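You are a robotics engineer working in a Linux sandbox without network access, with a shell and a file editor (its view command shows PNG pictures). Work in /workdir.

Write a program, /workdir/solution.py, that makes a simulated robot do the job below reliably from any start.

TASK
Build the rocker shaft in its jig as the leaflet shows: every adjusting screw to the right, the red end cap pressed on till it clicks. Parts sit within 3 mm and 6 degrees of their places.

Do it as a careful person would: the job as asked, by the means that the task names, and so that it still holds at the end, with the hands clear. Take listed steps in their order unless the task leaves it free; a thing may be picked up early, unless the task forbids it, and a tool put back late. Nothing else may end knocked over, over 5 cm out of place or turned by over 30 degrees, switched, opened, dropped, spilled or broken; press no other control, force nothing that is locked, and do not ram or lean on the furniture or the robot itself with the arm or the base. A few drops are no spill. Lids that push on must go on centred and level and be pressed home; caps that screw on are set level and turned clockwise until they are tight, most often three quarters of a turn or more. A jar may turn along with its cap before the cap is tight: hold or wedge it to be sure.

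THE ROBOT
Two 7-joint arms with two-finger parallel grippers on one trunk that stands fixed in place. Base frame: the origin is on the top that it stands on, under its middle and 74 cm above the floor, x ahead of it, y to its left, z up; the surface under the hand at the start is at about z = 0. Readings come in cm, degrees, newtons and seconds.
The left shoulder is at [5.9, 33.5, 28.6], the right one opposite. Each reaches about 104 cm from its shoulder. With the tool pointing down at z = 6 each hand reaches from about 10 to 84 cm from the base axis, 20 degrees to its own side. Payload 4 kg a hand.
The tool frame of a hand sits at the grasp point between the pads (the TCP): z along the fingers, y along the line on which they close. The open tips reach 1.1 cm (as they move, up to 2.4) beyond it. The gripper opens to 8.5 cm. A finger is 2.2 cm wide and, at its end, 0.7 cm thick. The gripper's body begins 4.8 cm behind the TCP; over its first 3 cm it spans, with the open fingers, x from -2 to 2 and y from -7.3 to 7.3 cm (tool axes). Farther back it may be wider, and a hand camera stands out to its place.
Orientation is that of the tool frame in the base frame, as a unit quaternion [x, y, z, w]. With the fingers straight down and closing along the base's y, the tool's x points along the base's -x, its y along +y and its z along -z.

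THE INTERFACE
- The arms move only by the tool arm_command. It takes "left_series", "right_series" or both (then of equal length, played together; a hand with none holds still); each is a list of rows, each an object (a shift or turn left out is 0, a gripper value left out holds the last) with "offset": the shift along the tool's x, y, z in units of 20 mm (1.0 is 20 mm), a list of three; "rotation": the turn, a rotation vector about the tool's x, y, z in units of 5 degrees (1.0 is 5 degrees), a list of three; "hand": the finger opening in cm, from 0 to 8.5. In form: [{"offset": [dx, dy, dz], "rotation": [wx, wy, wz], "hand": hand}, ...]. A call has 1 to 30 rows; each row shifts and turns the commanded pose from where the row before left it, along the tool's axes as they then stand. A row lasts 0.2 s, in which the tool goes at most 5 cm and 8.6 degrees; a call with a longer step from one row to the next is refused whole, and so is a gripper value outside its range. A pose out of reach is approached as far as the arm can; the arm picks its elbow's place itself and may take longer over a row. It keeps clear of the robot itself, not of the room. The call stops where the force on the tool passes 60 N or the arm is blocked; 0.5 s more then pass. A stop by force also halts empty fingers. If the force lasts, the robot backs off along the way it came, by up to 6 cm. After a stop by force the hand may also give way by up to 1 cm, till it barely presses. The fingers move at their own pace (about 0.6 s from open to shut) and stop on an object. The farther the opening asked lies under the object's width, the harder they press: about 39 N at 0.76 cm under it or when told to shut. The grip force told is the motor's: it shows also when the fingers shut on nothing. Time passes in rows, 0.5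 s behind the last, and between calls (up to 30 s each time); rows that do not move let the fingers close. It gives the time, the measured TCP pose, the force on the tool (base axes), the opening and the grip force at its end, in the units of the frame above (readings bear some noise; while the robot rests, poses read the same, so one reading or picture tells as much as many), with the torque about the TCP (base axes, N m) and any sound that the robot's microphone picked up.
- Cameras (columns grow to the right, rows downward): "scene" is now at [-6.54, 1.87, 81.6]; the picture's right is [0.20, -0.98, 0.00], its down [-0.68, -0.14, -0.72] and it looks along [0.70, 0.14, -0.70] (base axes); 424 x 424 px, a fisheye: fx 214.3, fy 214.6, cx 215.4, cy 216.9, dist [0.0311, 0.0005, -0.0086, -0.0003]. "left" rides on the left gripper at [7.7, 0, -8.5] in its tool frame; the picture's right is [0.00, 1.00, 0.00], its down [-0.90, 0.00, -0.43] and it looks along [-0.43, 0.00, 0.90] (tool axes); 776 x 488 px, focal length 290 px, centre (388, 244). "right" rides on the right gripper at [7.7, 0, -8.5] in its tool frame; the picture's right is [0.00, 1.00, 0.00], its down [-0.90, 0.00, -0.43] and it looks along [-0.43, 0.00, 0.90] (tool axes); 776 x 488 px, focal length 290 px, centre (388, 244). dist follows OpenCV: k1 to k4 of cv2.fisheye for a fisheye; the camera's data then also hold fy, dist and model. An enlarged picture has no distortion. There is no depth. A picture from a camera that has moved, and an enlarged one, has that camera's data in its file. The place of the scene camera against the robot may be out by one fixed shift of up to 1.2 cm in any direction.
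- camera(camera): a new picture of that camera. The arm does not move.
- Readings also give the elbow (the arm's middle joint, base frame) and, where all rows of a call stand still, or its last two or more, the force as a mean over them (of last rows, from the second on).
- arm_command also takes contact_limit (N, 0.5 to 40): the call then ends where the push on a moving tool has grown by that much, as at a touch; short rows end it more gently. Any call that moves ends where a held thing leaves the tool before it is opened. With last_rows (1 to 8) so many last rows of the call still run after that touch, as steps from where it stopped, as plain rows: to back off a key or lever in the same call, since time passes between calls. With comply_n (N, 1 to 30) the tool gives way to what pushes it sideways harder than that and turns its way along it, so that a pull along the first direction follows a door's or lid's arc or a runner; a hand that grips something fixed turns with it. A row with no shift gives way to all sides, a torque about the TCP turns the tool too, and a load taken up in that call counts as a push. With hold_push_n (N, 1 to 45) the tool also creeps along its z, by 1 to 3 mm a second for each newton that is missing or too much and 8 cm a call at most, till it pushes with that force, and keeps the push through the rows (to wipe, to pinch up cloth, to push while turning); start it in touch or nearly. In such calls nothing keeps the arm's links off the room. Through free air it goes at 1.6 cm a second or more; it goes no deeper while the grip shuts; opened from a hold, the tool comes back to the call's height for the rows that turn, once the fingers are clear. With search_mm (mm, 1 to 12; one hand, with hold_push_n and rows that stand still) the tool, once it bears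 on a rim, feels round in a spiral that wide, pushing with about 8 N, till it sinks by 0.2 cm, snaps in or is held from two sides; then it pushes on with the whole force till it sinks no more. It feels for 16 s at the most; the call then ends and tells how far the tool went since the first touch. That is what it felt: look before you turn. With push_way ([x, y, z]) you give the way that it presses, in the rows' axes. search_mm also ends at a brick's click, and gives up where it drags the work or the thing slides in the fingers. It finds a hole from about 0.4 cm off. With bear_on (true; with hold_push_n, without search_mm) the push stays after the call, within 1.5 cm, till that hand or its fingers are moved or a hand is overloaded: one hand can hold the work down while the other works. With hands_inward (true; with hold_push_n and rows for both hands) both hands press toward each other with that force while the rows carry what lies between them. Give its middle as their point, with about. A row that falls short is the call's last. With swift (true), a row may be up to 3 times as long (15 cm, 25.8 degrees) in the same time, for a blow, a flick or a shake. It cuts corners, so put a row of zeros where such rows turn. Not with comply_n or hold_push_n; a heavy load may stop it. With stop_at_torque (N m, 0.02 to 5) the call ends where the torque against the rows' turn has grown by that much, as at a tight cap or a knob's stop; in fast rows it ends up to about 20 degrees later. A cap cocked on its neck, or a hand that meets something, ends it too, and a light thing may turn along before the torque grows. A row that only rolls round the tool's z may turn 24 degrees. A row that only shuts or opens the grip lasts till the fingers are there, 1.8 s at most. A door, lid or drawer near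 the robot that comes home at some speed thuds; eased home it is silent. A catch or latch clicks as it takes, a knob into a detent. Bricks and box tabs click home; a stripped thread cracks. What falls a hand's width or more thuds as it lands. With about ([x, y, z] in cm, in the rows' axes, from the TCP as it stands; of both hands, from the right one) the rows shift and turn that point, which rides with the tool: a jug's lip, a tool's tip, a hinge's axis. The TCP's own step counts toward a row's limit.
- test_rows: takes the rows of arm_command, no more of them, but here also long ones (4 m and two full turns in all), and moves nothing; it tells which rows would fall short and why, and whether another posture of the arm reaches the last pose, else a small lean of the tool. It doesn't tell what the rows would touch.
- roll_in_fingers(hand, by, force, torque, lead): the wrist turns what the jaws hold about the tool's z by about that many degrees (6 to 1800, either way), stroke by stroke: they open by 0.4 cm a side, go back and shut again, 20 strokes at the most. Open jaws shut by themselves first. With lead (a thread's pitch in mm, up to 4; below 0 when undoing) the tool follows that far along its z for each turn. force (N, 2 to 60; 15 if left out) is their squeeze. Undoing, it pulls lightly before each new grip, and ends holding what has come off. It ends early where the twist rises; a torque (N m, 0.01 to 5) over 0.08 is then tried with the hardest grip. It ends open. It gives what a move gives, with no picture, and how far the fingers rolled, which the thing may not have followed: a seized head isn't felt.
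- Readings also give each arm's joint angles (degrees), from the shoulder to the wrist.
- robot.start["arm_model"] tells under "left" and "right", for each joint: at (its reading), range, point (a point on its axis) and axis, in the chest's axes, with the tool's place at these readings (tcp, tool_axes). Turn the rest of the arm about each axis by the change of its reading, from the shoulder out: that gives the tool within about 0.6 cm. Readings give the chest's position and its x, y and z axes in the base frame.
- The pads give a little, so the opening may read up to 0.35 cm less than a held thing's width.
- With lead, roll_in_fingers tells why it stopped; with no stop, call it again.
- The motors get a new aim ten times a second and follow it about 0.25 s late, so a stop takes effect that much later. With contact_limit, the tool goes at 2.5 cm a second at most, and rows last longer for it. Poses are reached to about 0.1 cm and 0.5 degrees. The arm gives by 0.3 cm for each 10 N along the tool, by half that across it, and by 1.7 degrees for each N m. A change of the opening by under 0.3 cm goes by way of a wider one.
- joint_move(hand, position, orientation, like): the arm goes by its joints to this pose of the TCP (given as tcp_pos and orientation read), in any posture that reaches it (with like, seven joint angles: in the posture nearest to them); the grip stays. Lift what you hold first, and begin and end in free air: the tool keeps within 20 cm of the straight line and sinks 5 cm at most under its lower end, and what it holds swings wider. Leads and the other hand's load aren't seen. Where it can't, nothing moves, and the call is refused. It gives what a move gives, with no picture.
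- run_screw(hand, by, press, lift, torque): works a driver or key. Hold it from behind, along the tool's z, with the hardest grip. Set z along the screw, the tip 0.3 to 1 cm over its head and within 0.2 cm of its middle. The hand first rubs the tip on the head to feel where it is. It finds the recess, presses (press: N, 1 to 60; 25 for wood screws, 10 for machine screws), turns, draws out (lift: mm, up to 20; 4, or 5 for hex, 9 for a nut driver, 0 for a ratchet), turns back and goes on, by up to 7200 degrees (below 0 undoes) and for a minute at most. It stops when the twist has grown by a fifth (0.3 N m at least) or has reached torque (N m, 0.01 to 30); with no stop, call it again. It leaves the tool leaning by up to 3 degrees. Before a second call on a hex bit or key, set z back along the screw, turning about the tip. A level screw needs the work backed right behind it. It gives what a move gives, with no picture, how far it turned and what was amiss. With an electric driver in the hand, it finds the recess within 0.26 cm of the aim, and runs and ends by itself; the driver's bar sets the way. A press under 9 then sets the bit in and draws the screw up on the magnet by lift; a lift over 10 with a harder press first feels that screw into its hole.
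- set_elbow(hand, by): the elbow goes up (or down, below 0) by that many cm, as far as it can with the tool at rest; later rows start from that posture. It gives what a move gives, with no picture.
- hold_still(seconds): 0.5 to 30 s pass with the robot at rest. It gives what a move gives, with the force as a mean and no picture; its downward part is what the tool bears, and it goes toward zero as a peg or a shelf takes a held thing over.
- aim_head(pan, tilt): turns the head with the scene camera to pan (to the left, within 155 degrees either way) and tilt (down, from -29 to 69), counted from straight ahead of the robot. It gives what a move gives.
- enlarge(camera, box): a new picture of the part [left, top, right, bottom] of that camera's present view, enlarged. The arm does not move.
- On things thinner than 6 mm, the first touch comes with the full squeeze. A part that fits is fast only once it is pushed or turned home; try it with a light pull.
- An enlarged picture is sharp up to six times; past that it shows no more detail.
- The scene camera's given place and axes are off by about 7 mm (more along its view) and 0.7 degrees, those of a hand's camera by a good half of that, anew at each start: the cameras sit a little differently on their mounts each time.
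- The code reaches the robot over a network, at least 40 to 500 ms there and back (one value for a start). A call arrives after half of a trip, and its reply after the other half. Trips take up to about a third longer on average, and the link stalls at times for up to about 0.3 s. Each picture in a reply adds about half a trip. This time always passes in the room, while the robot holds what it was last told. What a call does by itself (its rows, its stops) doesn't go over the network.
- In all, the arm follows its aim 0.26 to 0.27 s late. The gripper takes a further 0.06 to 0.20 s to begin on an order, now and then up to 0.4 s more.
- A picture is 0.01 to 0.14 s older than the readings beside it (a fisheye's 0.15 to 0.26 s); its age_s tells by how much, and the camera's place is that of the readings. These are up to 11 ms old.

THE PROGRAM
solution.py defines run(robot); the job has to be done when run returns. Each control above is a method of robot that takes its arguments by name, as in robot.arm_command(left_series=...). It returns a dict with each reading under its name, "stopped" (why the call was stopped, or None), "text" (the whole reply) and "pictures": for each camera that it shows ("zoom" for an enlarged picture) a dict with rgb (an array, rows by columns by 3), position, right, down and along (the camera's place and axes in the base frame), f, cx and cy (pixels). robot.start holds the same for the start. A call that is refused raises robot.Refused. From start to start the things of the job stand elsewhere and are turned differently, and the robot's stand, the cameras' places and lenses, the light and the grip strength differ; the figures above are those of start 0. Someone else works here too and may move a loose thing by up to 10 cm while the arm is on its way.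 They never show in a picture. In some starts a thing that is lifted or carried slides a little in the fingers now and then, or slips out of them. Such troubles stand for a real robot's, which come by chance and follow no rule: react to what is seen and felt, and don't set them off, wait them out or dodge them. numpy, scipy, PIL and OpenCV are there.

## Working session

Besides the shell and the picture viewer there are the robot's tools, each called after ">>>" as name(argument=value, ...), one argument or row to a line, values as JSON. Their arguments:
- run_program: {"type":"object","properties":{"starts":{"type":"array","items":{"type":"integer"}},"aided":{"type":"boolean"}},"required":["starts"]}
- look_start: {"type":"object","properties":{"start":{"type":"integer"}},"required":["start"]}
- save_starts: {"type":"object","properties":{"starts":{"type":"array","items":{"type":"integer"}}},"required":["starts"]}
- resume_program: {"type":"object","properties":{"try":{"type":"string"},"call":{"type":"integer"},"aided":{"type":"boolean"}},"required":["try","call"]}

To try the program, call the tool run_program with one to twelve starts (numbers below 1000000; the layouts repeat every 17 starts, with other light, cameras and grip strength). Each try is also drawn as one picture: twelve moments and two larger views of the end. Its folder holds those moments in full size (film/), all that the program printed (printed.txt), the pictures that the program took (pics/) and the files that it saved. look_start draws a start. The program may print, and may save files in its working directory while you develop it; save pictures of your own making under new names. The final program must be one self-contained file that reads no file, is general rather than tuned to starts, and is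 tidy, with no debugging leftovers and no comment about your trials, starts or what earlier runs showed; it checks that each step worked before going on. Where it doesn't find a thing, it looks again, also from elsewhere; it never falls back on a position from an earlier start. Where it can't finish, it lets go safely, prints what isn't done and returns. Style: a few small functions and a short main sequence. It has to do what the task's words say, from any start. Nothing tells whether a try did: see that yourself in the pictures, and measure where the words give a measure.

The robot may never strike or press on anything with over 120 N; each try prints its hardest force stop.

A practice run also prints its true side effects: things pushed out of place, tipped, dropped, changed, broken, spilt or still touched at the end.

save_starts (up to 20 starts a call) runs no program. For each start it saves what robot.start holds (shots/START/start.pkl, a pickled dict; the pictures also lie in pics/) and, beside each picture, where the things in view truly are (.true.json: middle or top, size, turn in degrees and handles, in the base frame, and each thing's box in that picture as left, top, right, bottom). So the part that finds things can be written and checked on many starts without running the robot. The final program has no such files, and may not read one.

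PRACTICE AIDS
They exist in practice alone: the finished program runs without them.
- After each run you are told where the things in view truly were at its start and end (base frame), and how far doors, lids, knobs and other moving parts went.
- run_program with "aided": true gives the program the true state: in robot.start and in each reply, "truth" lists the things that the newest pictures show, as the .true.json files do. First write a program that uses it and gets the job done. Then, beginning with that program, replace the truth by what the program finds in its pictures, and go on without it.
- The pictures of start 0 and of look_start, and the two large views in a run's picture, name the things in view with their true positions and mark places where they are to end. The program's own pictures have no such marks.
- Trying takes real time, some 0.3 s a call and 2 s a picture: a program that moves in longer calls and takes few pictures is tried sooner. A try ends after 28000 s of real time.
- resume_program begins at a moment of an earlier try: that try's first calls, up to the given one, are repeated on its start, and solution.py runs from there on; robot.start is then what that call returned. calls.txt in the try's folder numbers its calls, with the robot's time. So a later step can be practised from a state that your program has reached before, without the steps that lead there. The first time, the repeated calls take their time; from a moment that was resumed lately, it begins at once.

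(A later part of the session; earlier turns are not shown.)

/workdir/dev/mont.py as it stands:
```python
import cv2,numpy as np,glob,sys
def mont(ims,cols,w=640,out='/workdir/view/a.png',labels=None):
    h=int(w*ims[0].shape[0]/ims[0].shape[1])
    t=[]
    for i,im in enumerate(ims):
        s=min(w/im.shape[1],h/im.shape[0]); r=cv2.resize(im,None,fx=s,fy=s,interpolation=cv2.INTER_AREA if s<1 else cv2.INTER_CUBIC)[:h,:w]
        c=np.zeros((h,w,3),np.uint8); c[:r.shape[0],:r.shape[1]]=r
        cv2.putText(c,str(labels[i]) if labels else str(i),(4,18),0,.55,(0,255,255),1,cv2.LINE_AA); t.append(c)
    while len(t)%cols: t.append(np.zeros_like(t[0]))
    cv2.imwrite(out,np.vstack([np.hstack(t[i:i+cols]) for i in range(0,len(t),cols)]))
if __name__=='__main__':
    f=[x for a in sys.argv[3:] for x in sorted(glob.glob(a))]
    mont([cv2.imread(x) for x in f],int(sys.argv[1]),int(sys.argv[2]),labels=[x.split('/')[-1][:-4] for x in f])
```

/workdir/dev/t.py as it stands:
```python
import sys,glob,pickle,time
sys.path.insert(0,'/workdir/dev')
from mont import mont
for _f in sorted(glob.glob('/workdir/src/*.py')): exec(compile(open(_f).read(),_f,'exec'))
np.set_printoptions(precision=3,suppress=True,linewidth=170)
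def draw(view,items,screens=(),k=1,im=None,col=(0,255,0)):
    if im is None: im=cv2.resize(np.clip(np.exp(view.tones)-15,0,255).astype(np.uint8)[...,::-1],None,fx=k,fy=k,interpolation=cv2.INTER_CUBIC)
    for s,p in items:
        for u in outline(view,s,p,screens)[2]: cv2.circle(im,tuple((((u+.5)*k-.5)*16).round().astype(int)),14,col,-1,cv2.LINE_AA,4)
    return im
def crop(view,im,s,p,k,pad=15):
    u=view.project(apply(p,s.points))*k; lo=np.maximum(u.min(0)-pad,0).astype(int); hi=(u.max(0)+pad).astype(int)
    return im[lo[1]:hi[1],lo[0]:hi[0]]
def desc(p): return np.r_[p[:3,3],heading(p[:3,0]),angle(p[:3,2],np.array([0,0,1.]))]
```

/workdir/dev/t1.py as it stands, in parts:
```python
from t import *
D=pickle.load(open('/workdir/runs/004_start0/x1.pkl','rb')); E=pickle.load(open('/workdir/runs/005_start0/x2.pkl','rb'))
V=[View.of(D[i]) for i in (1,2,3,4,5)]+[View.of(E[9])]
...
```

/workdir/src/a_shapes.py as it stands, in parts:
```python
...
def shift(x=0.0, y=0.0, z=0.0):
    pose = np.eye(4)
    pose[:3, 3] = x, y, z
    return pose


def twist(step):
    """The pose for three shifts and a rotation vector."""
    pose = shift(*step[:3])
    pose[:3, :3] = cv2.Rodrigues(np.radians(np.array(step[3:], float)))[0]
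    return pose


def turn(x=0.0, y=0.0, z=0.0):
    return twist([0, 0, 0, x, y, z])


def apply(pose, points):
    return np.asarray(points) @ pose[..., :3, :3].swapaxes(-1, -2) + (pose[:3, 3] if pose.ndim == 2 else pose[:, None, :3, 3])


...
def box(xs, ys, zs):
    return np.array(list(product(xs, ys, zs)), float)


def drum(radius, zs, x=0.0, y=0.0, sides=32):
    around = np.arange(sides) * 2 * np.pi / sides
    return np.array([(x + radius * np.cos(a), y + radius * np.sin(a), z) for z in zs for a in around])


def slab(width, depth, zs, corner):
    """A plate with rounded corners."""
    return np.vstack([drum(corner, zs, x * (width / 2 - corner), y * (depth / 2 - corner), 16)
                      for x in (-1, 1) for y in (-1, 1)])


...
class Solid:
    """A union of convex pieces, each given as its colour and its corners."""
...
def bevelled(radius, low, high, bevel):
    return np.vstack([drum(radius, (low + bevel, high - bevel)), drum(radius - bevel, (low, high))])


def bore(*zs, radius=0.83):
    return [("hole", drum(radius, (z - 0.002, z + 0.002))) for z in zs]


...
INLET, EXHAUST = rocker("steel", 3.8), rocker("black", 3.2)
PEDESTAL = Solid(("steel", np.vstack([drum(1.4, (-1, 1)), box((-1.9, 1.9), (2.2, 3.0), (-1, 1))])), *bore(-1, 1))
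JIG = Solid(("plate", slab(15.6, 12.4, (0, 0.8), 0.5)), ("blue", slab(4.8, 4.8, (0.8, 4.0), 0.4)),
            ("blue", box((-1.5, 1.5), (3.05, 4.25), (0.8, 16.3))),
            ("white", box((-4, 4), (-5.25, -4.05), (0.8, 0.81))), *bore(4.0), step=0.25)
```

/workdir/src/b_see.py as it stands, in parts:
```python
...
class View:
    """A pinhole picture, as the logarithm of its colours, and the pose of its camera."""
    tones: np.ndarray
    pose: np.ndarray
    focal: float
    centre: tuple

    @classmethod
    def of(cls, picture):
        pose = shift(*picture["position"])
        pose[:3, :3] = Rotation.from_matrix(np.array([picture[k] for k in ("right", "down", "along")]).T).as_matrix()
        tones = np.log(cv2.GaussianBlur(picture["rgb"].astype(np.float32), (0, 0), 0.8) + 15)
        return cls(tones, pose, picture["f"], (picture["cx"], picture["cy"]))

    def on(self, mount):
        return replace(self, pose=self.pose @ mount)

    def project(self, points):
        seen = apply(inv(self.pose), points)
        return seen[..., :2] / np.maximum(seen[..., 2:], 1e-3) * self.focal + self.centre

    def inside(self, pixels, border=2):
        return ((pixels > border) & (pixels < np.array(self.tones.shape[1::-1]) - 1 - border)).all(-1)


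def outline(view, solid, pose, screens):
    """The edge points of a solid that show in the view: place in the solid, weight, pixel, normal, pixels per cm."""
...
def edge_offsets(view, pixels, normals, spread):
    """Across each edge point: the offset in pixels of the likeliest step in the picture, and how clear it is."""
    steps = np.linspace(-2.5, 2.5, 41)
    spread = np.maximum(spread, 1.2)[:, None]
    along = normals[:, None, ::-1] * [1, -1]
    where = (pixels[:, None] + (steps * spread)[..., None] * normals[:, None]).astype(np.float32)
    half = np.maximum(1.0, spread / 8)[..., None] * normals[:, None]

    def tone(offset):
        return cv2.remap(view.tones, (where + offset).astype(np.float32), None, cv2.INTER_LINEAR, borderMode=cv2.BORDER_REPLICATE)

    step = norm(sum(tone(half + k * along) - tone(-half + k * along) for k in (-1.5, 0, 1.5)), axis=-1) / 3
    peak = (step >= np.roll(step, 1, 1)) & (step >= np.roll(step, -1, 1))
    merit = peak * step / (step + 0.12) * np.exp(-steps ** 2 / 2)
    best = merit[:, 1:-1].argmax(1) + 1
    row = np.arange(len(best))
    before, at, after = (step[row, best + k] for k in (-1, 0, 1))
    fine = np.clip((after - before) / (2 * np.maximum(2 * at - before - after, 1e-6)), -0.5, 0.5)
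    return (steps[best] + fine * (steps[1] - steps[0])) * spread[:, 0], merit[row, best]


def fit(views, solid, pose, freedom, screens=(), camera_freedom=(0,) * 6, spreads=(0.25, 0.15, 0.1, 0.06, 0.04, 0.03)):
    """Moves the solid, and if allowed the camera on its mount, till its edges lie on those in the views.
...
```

View /workdir/view/a.png

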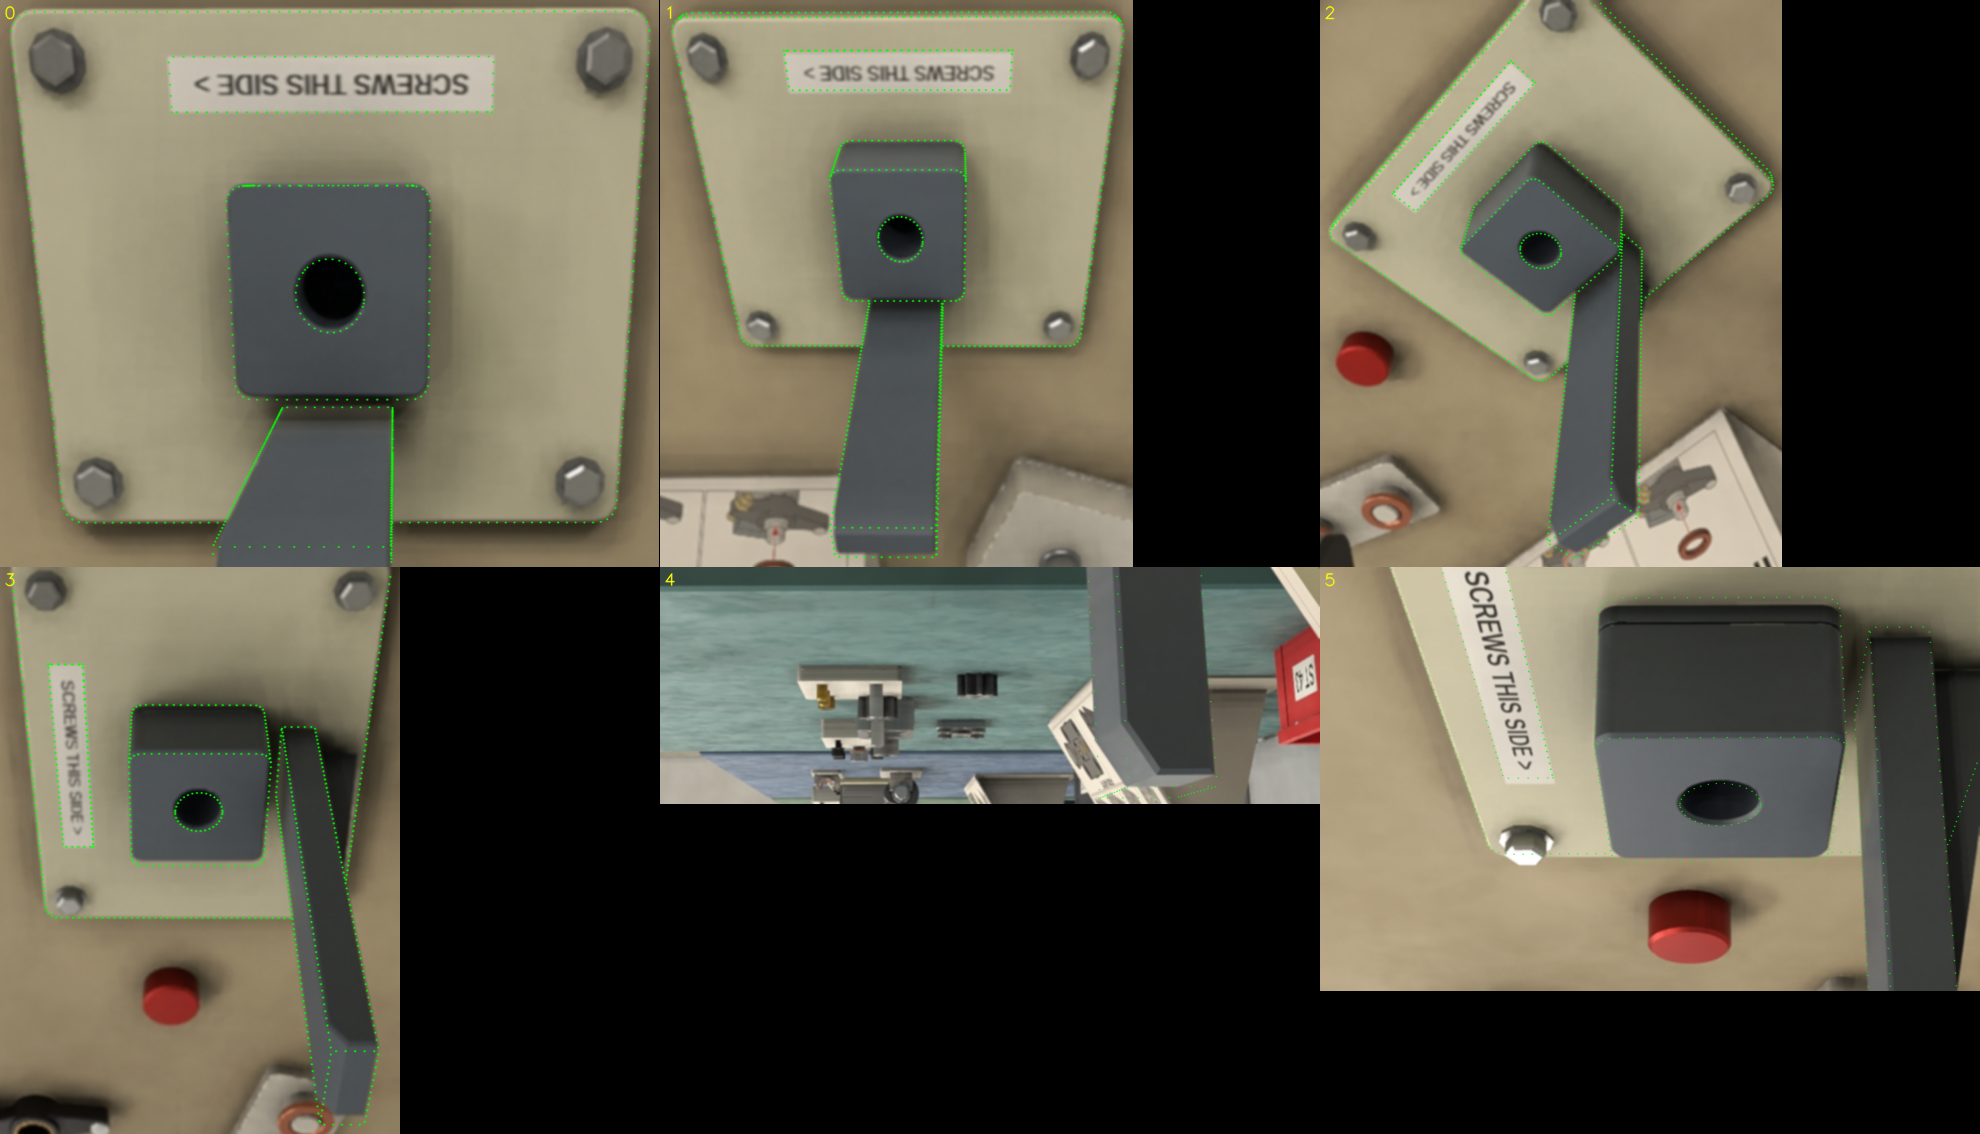

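```bash
cd /workdir; cat > dev/dims.py <<'E'
from t import *
from scipy.spatial import cKDTree
def fitdims(build,P,groups,mounts,camfree=False,spreads=(.15,.1,.07,.05,.04,.03,.03),prior=.15):
    # groups: [views(list of (view,camkey)), pose, freedom, screens]
    keys=list(P); P0=dict(P)
    for sp in spreads:
        S0=build(**P); SS=[build(**{**P,k:P[k]+.01}) for k in keys]
        ck=list(mounts) if camfree else []
        n=len(keys)+6*len(groups)+6*len(ck); A=[];b=[];sc=[]
        for gi,g in enumerate(groups):
            for v0,c in g[0]:
                v=v0.on(mounts[c]); pts,ln,px,nm,scale=outline(v,S0,g[1],g[3]); off,mer=edge_offsets(v,px,nm,sp*scale); w=np.sqrt(mer*ln/.3)/(sp*scale+.5); sc.append(np.average(mer,weights=ln))
                Jm=np.zeros((len(px),n))
                for i,s in enumerate(SS):
                    p2,_,q,n2,_=outline(v,s,g[1],g[3]); d,j=cKDTree(np.c_[p2,np.abs(n2)*.2]).query(np.c_[pts,np.abs(nm)*.2]); r=((q[j]-px)*nm).sum(1)/.01
                    Jm[:,i]=np.where((d<.03)&(np.abs(r)<2.5*scale),r,0)
                for i in range(6):
                    e=np.eye(6)[i]*1e-3
                    Jm[:,len(keys)+6*gi+i]=((v.project(apply(g[1]@twist(e),pts))-px)*nm).sum(1)/1e-3
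                    if ck: Jm[:,len(keys)+6*len(groups)+6*ck.index(c)+i]=((v.on(twist(e)).project(apply(g[1],pts))-px)*nm).sum(1)/1e-3
                A.append(Jm*w[:,None]); b.append(off*w)
        sig=np.r_[[prior]*len(keys),np.concatenate([np.maximum(g[2],1e-5) for g in groups]),[.3]*6*len(ck)]
        A.append(np.diag(1/sig)); b.append(np.r_[[(P0[k]-P[k])/prior for k in keys],np.zeros(n-len(keys))])
        x=np.linalg.lstsq(np.vstack(A),np.concatenate(b),rcond=None)[0]
        for i,k in enumerate(keys): P[k]+=x[i]
        for gi,g in enumerate(groups): g[1]=g[1]@twist(x[len(keys)+6*gi:][:6])
        for i,c in enumerate(ck): mounts[c]=mounts[c]@twist(x[len(keys)+6*len(groups)+6*i:][:6])
    print({k:round(float(v),3) for k,v in P.items()},np.round(sc,2))
    for g in groups: print('  ',desc(g[1]))
    for c in ck: print(c,mounts[c][:3,3],Rotation.from_matrix(mounts[c][:3,:3]).as_rotvec(degrees=True))
    return build(**P)
def show(S,groups,mounts,cols=4,w=490,mx=12):
    ims=[]
    for g in groups:
        for v,c in g[0]:
            v=v.on(mounts[c]); ims.append(crop(v,draw(v,[(S,g[1])],g[3],k=2),S,g[1],2))
    ims=[i for i in ims if i.size][:mx]
    mont([np.zeros((10,10,3),np.uint8)]*0+[cv2.copyMakeBorder(i,0,max(0,i.shape[1]-i.shape[0]),0,max(0,i.shape[0]-i.shape[1]),0) for i in ims],cols,w)
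def load(f): return pickle.load(open('/workdir/runs/'+f,'rb'))
E
cat > dev/t2.py <<'E'
from dims import *
D=load('004_start0/x1.pkl'); E=load('005_start0/x2.pkl'); F=load('011_start0/x6.pkl')
J,M=pickle.load(open('/workdir/dev/cal0.pkl','rb'))
def build(w,d,h,bw,bh,x,y0,y1,top,lw,l0,l1,r,bev,c1,c2):
    return Solid(("plate", slab(w, d, (0, h), c1)), ("blue", slab(bw, bw, (h, bh), c2)),
            ("blue", np.vstack([box((-x, x), (y0, y1), (h, top-bev)),box((-x,x),(y0+.5,y1),(top,))])),
            ("white", box((-lw, lw), (l0, l1), (h, h+.01))), *bore(bh,radius=r), step=0.25)
P=dict(w=15.6,d=12.4,h=.9,bw=4.8,bh=4,x=1.5,y0=3.05,y1=4.25,top=16.1,lw=4,l0=-5.25,l1=-4.05,r=.85,bev=.7,c1=.5,c2=.4)
G=[[[(View.of(p),'l') for p in [D[i] for i in (1,2,3,4,5)]+E[9:12]],J,(1,1,0,0,0,1),[]]]
ms={'l':M}
S=fitdims(build,P,G,ms,True)
pickle.dump((G[0][1],ms['l']),open('/workdir/dev/cal0.pkl','wb'))
show(S,G,ms)
E
python3 dev/t2.py
```

```text
{'w': 15.606, 'd': 12.421, 'h': 0.975, 'bw': 4.768, 'bh': 3.915, 'x': 1.47, 'y0': 3.071, 'y1': 4.297, 'top': 16.173, 'lw': 4.017, 'l0': -5.213, 'l1': -3.999, 'r': 0.786, 'bev': 0.667, 'c1': 0.62, 'c2': 0.385} [0.7  0.69 0.6  0.69 0.65 0.68 0.54 0.61]
   [ 30.95    3.965   0.    -90.082   0.   ]
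l [-0.151 -0.233 -0.004] [-0.675 -0.159  0.129]
```

View /workdir/view/a.png

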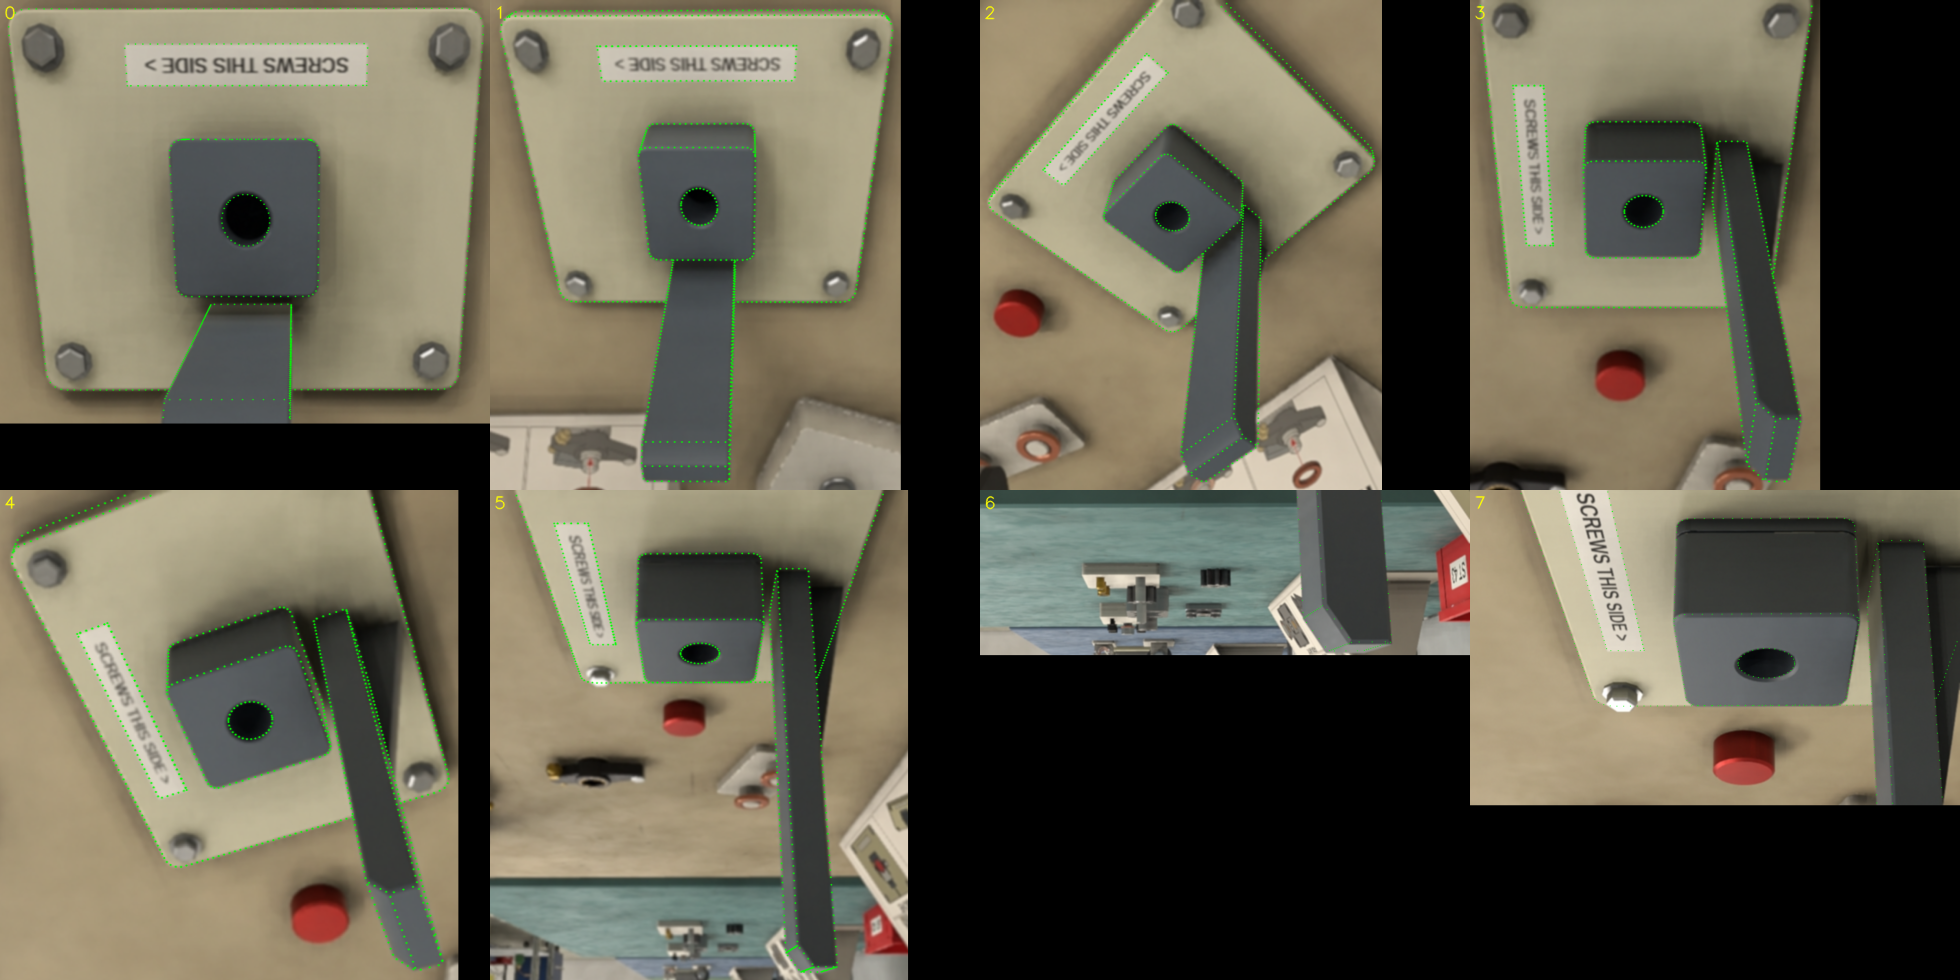

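```bash
cd /workdir; python3 - <<'E'
s=open('src/b_see.py').read()
s=s.replace('''    """A pinhole picture, as the logarithm of its colours, and the pose of its camera."""
    tones: np.ndarray''','''    """A pinhole picture and the pose of its camera."""
    rgb: np.ndarray''')
s=s.replace('''        tones = np.log(cv2.GaussianBlur(picture["rgb"].astype(np.float32), (0, 0), 0.8) + 15)
        return cls(tones, pose,''','''        rgb = cv2.GaussianBlur(picture["rgb"].astype(np.float32), (0, 0), 0.8)
        return cls(rgb, pose,''')
s=s.replace("self.tones.shape","self.rgb.shape")
a=s.index("    def tone(offset):"); b=s.index("    best = merit")
s=s[:a]+'''    def colour(offset):
        return sum(cv2.remap(view.rgb, (where + offset + k * along).astype(np.float32), None, cv2.INTER_LINEAR,
                             borderMode=cv2.BORDER_REPLICATE) for k in (-1.5, 0, 1.5)) / 3

    ahead, behind = colour(half), colour(-half)
    step = norm(ahead - behind, axis=-1)
    contrast = step / ((ahead + behind).mean(-1) / 2 + 25)
    peak = (step >= np.roll(step, 1, 1)) & (step >= np.roll(step, -1, 1))
    merit = peak * contrast / (contrast + 0.12) * np.exp(-steps ** 2 / 2)
'''+s[b:]
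open('src/b_see.py','w').write(s)
s=open('dev/t.py').read()
s=s.replace("np.clip(np.exp(view.tones)-15,0,255)","view.rgb"); open('dev/t.py','w').write(s)
E
python3 dev/t2.py
cat > dev/t3.py <<'E'
from dims import *
D=load('004_start0/x1.pkl'); E=load('005_start0/x2.pkl'); F=load('011_start0/x6.pkl')
J,M=pickle.load(open('/workdir/dev/cal0.pkl','rb'))
V=[View.of(p) for p in F if p['hand']=='right' and p['tag'].startswith('after')]
_,MR,sc=fit(V,JIG,J,(0,)*6,[(Solid(('x',drum(4.5,(4,19)))),J)],camera_freedom=(.4,.4,.4,.5,.5,.5),spreads=(.5,.3,.15,.1,.06,.04,.03)); print(MR[:3,3],Rotation.from_matrix(MR[:3,:3]).as_rotvec(degrees=True),sc)
ms={'l':M,'r':MR}; pickle.dump((J,ms),open('/workdir/dev/cal1.pkl','wb'))
pre=[p for p in F if p['tag'].startswith('pre')]
def vs(L): return [(View.of(p),p['hand'][0]) for p in L]
G=[[vs(D[7:10]+[pre[1]]),shift(39.1,19.3,.8)@turn(z=-9),(.3,.3,0,0,0,3),[]]]
G2=[[vs(D[19:22]+[pre[3]]),shift(23.17,-17.94,.8)@turn(z=-171),(.3,.3,0,0,0,3),[]]]
G[0][1]=fit([v.on(ms[c]) for v,c in G[0][0]],INLET,G[0][1],G[0][2])[0]
G2[0][1]=fit([v.on(ms[c]) for v,c in G2[0][0]],EXHAUST,G2[0][1],G2[0][2])[0]
show(INLET,G,ms,4,490); a=cv2.imread('/workdir/view/a.png'); show(EXHAUST,G2,ms,4,490); b=cv2.imread('/workdir/view/a.png'); cv2.imwrite('/workdir/view/a.png',np.vstack([a,b]))
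E
python3 - <<'E'
s=open('/workdir/src/a_shapes.py').read()
a=s.index("JIG = Solid")
s=s[:a]+'''JIG = Solid(("plate", slab(15.6, 12.4, (0, 1.0), 0.6)), ("blue", slab(4.8, 4.8, (1.0, 3.95), 0.4)),
            ("blue", np.vstack([box((-1.5, 1.5), (3.07, 4.3), (1.0, 15.5)), box((-1.5, 1.5), (3.57, 4.3), (16.2,))])),
            ("white", box((-4, 4), (-5.2, -4.0), (1.0, 1.01))), *bore(3.95), step=0.25)
'''
open('/workdir/src/a_shapes.py','w').write(s)
E
python3 dev/t3.py
```

```text
{'w': 15.586, 'd': 12.404, 'h': 0.969, 'bw': 4.775, 'bh': 3.927, 'x': 1.472, 'y0': 3.072, 'y1': 4.303, 'top': 16.179, 'lw': 4.013, 'l0': -5.203, 'l1': -3.997, 'r': 0.813, 'bev': 0.663, 'c1': 0.598, 'c2': 0.385} [0.67 0.64 0.58 0.66 0.64 0.66 0.54 0.61]
   [ 30.946   3.965   0.    -90.073   0.   ]
l [-0.151 -0.229 -0.004] [-0.669 -0.153  0.126]
[ 0.169 -0.176 -0.442] [ 0.164 -0.011 -0.147] 0.7594093917749002
```

View /workdir/view/a.png

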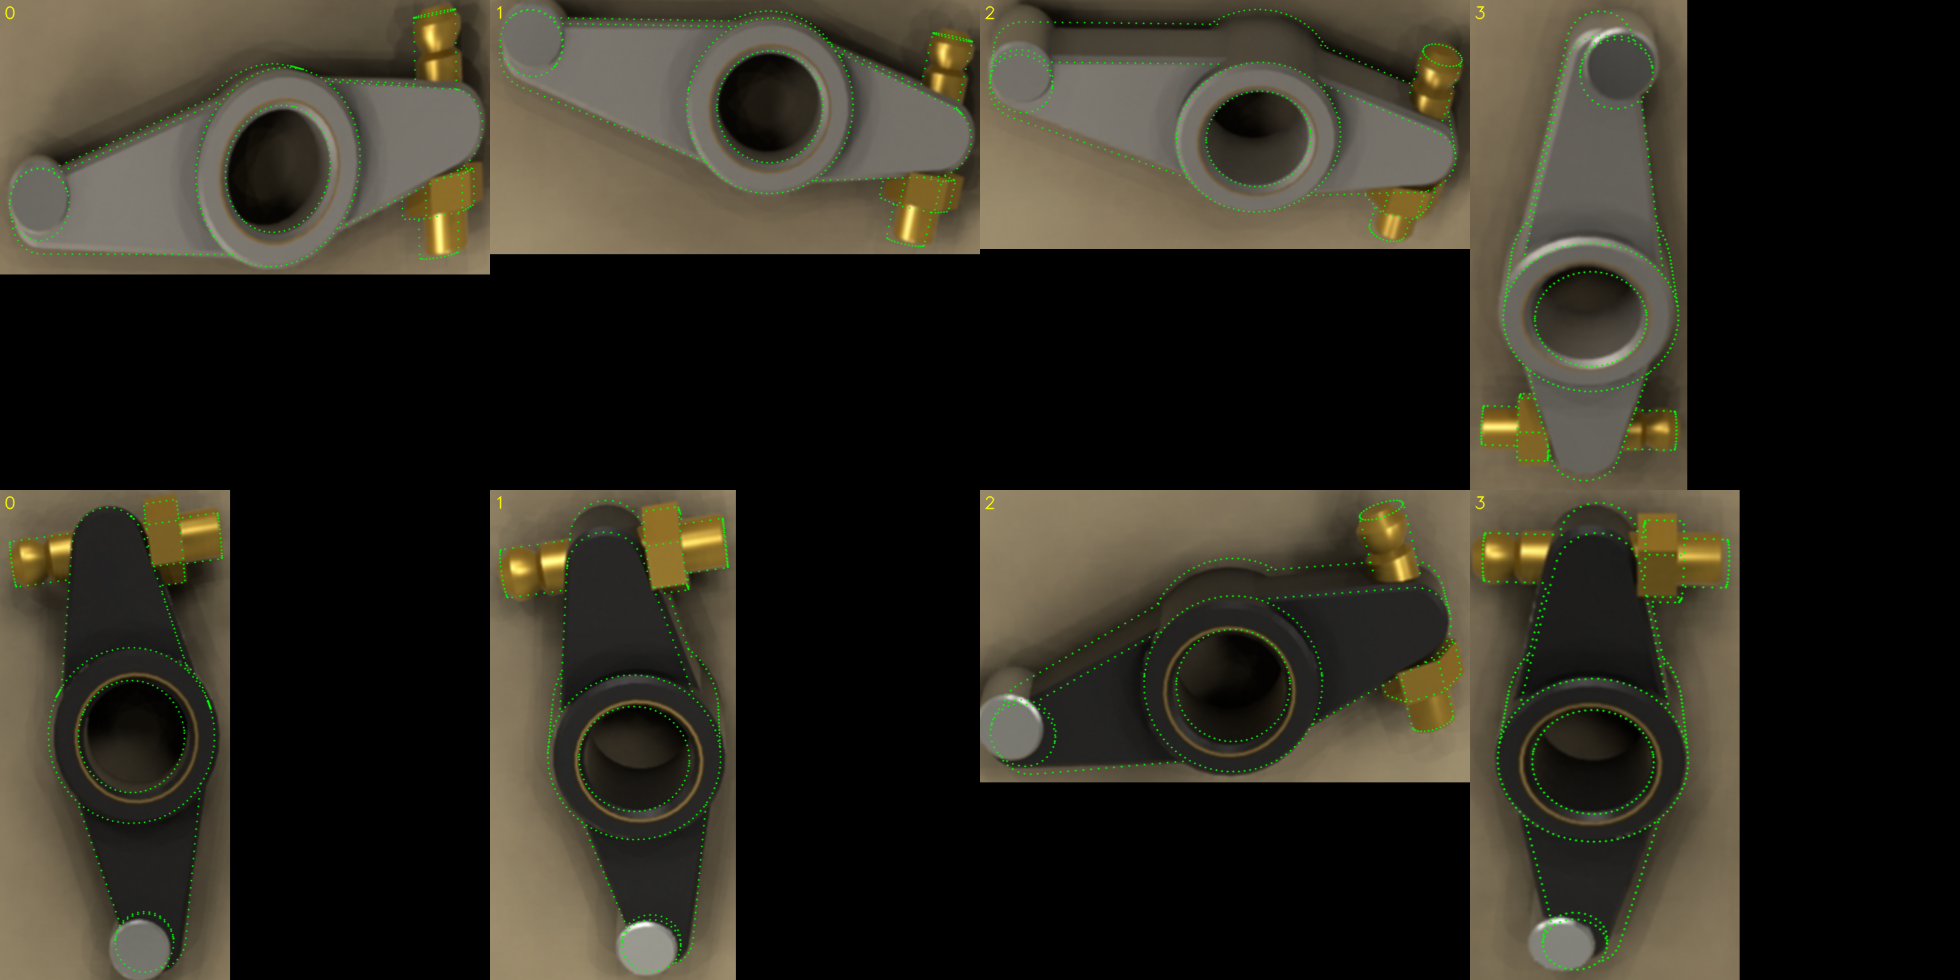

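```bash
cd /workdir; cat > dev/t4.py <<'E'
from dims import *
D=load('004_start0/x1.pkl'); E=load('005_start0/x2.pkl'); F=load('011_start0/x6.pkl')
J,ms=pickle.load(open('/workdir/dev/cal1.pkl','rb'))
pre=[p for p in F if p['tag'].startswith('pre')]
def vs(L): return [(View.of(p),p['hand'][0]) for p in L]
out=[]
def do(build,P,views,pose,fr,screens=[]):
    G=[[vs(views),pose,fr,screens]]
    G[0][1]=fit([v.on(ms[c]) for v,c in G[0][0]],build(**P),pose,fr,screens)[0]
    S=fitdims(build,P,G,ms); show(S,G,ms,5,390,5); out.append(cv2.imread('/workdir/view/a.png'))
def rk(R,r0,r1,r2,x1,x2,h,px,py,pr,ph,sx,s0,s1,sr,n0,n1,nr,b):
    a=turn(x=-90)
    return Solid(('c', drum(R, (-0.8, 0.8))),
                 ('c', np.vstack([drum(r0, (-h, h)), drum(r1, (-h, h), x1), drum(r2, (-h, h), x2)])),
                 ("steel", drum(pr, (-ph, ph), px, py)),
                 ("brass", apply(a, np.vstack([drum(sr, (s0, s1-.2), sx, sides=16),drum(.18,(s1,),sx,sides=16)]))),
                 ("brass", apply(a, drum(nr, (n0, n1), sx, sides=6))),
                 *bore(-0.8, 0.8,radius=b))
P=dict(R=1.28,r0=1.12,r1=.55,r2=.45,x1=2.7,x2=-3.8,h=.58,px=-3.8,py=.3,pr=.45,ph=.65,sx=2.65,s0=-1.7,s1=1.5,sr=.32,n0=-1.1,n1=-.6,nr=.6,b=.85)
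do(rk,dict(P),D[7:10]+[pre[1]],shift(39.1,19.3,.8)@turn(z=-9),(.3,.3,0,0,0,3))
do(rk,{**P,'x2':-3.25,'px':-3.3},D[19:22]+[pre[3]],shift(23.17,-17.94,.8)@turn(z=-171),(.3,.3,0,0,0,3))
def ped(R,w,y0,y1,b,h): return Solid(("steel", np.vstack([drum(R, (-h, h)), box((-w, w), (y0, y1), (-h, h))])), *bore(-h, h,radius=b))
do(ped,dict(R=1.4,w=1.9,y0=2.2,y1=3,b=.85,h=1),D[10:13]+[pre[2]],shift(33.82,28.72,1)@turn(z=-77),(.3,.3,0,0,0,3))
def tube(R,h,b): return Solid(("c", drum(R, (-h, h))), *bore(-h, h,radius=b))
do(tube,dict(R=1.1,h=1.1,b=.85),D[13:16]+[pre[4]],shift(51.5,21,1.1),(.3,.3,0,0,0,0))
do(tube,dict(R=1.37,h=.2,b=.85),D[25:28]+[pre[0]],shift(36.8,-16.6,1.8),(.3,.3,0,0,0,0))
def cap(R,h,bv): return Solid(("c", bevelled(R, -h, h,bv)))
do(cap,dict(R=1.3,h=.7,bv=.08),D[22:25]+[pre[9]],shift(30.1,-8.8,.7),(.3,.3,0,0,0,0))
cv2.imwrite('/workdir/view/a.png',np.vstack(out))
E
python3 dev/t4.py
```

```text
{'R': 1.292, 'r0': 1.229, 'r1': 0.537, 'r2': 0.381, 'x1': 2.768, 'x2': -3.829, 'h': 0.431, 'px': -3.809, 'py': 0.327, 'pr': 0.483, 'ph': 0.535, 'sx': 2.722, 's0': -1.649, 's1': 1.59, 'sr': 0.332, 'n0': -1.058, 'n1': -0.545, 'nr': 0.628, 'b': 0.816} [0.52 0.55 0.51 0.4 ]
   [ 39.094  19.306   0.8   -11.069   0.   ]
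{'R': 1.282, 'r0': 1.216, 'r1': 0.591, 'r2': 0.415, 'x1': 2.675, 'x2': -3.303, 'h': 0.437, 'px': -3.357, 'py': 0.325, 'pr': 0.501, 'ph': 0.54, 'sx': 2.687, 's0': -1.681, 's1': 1.552, 'sr': 0.334, 'n0': -1.091, 'n1': -0.581, 'nr': 0.623, 'b': 0.877} [0.59 0.57 0.52 0.36]
   [  23.112  -18.028    0.8   -172.645    0.   ]
{'R': 1.375, 'w': 1.891, 'y0': 2.222, 'y1': 3.021, 'b': 0.823, 'h': 0.88} [0.55 0.53 0.57 0.51]
   [ 33.811  28.71    1.    -77.18    0.   ]
{'R': 1.151, 'h': 1.039, 'b': 0.825} [0.54 0.58 0.58 0.58]
   [51.528 20.917  1.1    0.     0.   ]
{'R': 1.393, 'h': 0.161, 'b': 0.813} [0.66 0.47 0.52 0.47]
   [ 36.762 -16.627   1.8     0.      0.   ]
{'R': 1.297, 'h': 0.58, 'bv': -0.003} [0.67 0.73 0.56 0.39]
   [30.044 -8.897  0.7    0.     0.   ]
```

View /workdir/view/a.png

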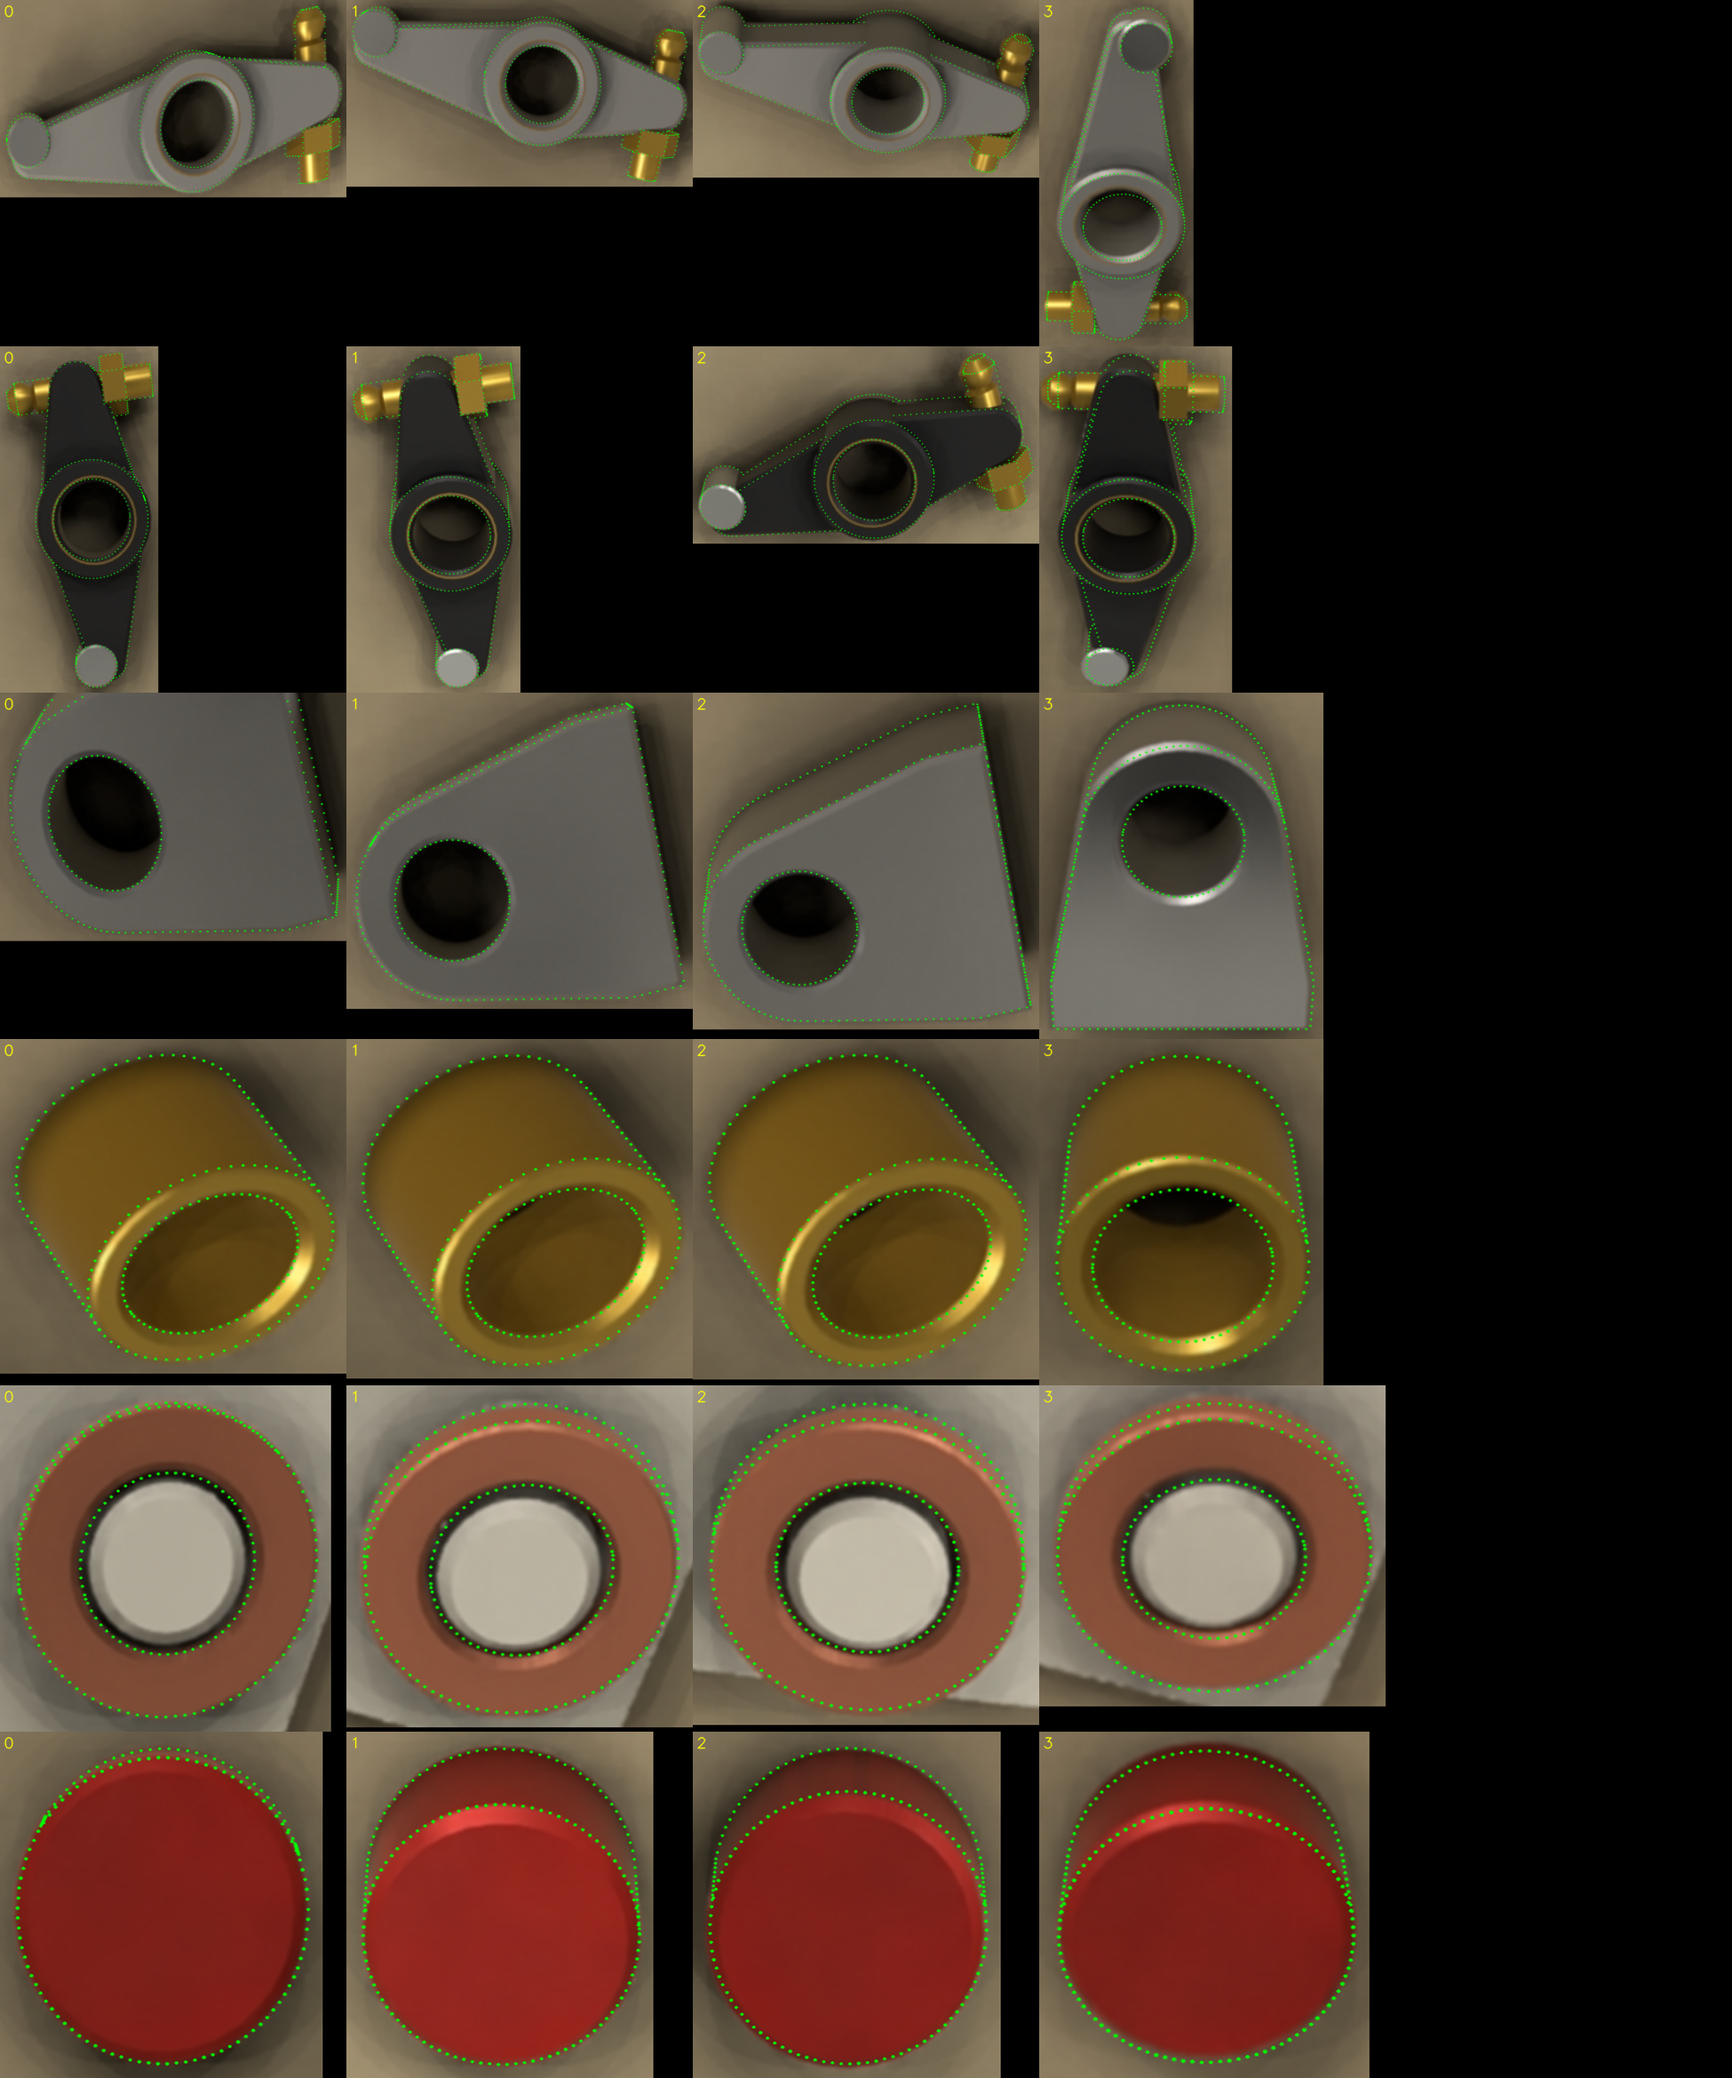

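```bash
cd /workdir; cat > dev/t5.py <<'E'
from dims import *
D=load('004_start0/x1.pkl'); E=load('005_start0/x2.pkl'); F=load('011_start0/x6.pkl')
J,ms=pickle.load(open('/workdir/dev/cal1.pkl','rb'))
pre=[p for p in F if p['tag'].startswith('pre')]
def vs(L): return [(View.of(p),p['hand'][0]) for p in L]
out=[]
def do(build,P,G):
    for g in G: g[1]=fit([v.on(ms[c]) for v,c in g[0]],build(**P),g[1],g[2],g[3])[0]
    S=fitdims(build,P,G,ms); show(S,G,ms,5,390,5); out.append(cv2.imread('/workdir/view/a.png'))
def rk(R,H,r0,r1,r2,x1,x2,y1,y2,h,px,py,pr,ph,sx,s0,s1,sr,n0,n1,nr,b):
    a=turn(x=-90)
    return Solid(('c', drum(R, (-H, H))),
                 ('c', np.vstack([drum(r0, (-h, h)), drum(r1, (-h, h), x1,y1)])),('c', np.vstack([drum(r0-.002, (-h+.002, h-.002)), drum(r2, (-h+.002, h-.002), x2,y2)])),
                 ("steel", drum(pr, (-ph, ph), px, py)),
                 ("brass", apply(a, np.vstack([drum(sr, (s0, s1-.2), sx, sides=16),drum(.18,(s1,),sx,sides=16)]))),
                 ("brass", apply(a, drum(nr, (n0, n1), sx, sides=6))),
                 *bore(-H, H,radius=b))
P=dict(R=1.29,H=.74,r0=1.2,r1=.56,r2=.42,x1=2.7,x2=-3.8,y1=0,y2=.15,h=.45,px=-3.8,py=.45,pr=.49,ph=.54,sx=2.7,s0=-1.7,s1=1.5,sr=.33,n0=-1.1,n1=-.6,nr=.62,b=.83)
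fr=(.3,.3,0,0,0,.3)
do(rk,dict(P),[[vs(D[7:10]+[pre[1]]),shift(39.1,19.3,.8)@turn(z=-9),fr,[]],[vs([pre[5]]),shift(21.1,22.8,.8)@turn(z=-66),fr,[]]])
do(rk,{**P,'x2':-3.3,'px':-3.35},[[vs(D[19:22]+[pre[3]]),shift(23.17,-17.94,.8)@turn(z=-171),fr,[]]])
def sh(r,c0,c1,cr,top,tr,sh): return Solid(("steel", drum(r, (0.1, sh))), ("steel", drum(cr, (c0, c1))),("steel", drum(tr, (16.0, top))), step=0.25)
H=Solid(('w',slab(8.4,8.4,(0,3),.5)))
do(sh,dict(r=.8,c0=2.5,c1=2.8,cr=1.2,top=17.05,tr=.6,sh=16.1),[[vs([D[17],D[18]]+E[13:17]),shift(49.55,12.05,.5),(.3,.3,0,0,0,0),[(H,shift(49.55,12.05,0)@turn(z=-109))]]])
cv2.imwrite('/workdir/view/a.png',np.vstack(out))
E
python3 dev/t5.py
```

```text
{'R': 1.304, 'H': 0.66, 'r0': 1.213, 'r1': 0.598, 'r2': 0.453, 'x1': 2.707, 'x2': -3.826, 'y1': 0.01, 'y2': 0.21, 'h': 0.4, 'px': -3.81, 'py': 0.476, 'pr': 0.482, 'ph': 0.531, 'sx': 2.698, 's0': -1.686, 's1': 1.559, 'sr': 0.341, 'n0': -1.096, 'n1': -0.593, 'nr': 0.62, 'b': 0.822} [0.59 0.57 0.6  0.48 0.67]
   [39.099 19.264  0.8   -9.435  0.   ]
   [ 20.978  22.625   0.8   -66.247   0.   ]
{'R': 1.303, 'H': 0.717, 'r0': 1.201, 'r1': 0.594, 'r2': 0.451, 'x1': 2.71, 'x2': -3.29, 'y1': -0.003, 'y2': 0.195, 'h': 0.427, 'px': -3.313, 'py': 0.449, 'pr': 0.502, 'ph': 0.53, 'sx': 2.707, 's0': -1.699, 's1': 1.542, 'sr': 0.343, 'n0': -1.114, 'n1': -0.607, 'nr': 0.621, 'b': 0.903} [0.68 0.67 0.57 0.35]
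   [  23.144  -17.979    0.8   -171.253    0.   ]
{'r': 0.798, 'c0': 2.495, 'c1': 2.816, 'cr': 1.185, 'top': 17.07, 'tr': 0.603, 'sh': 16.175} [0.09 0.53 0.43 0.55 0.53 0.57]
   [49.528 12.019  0.5   -0.     0.   ]
```

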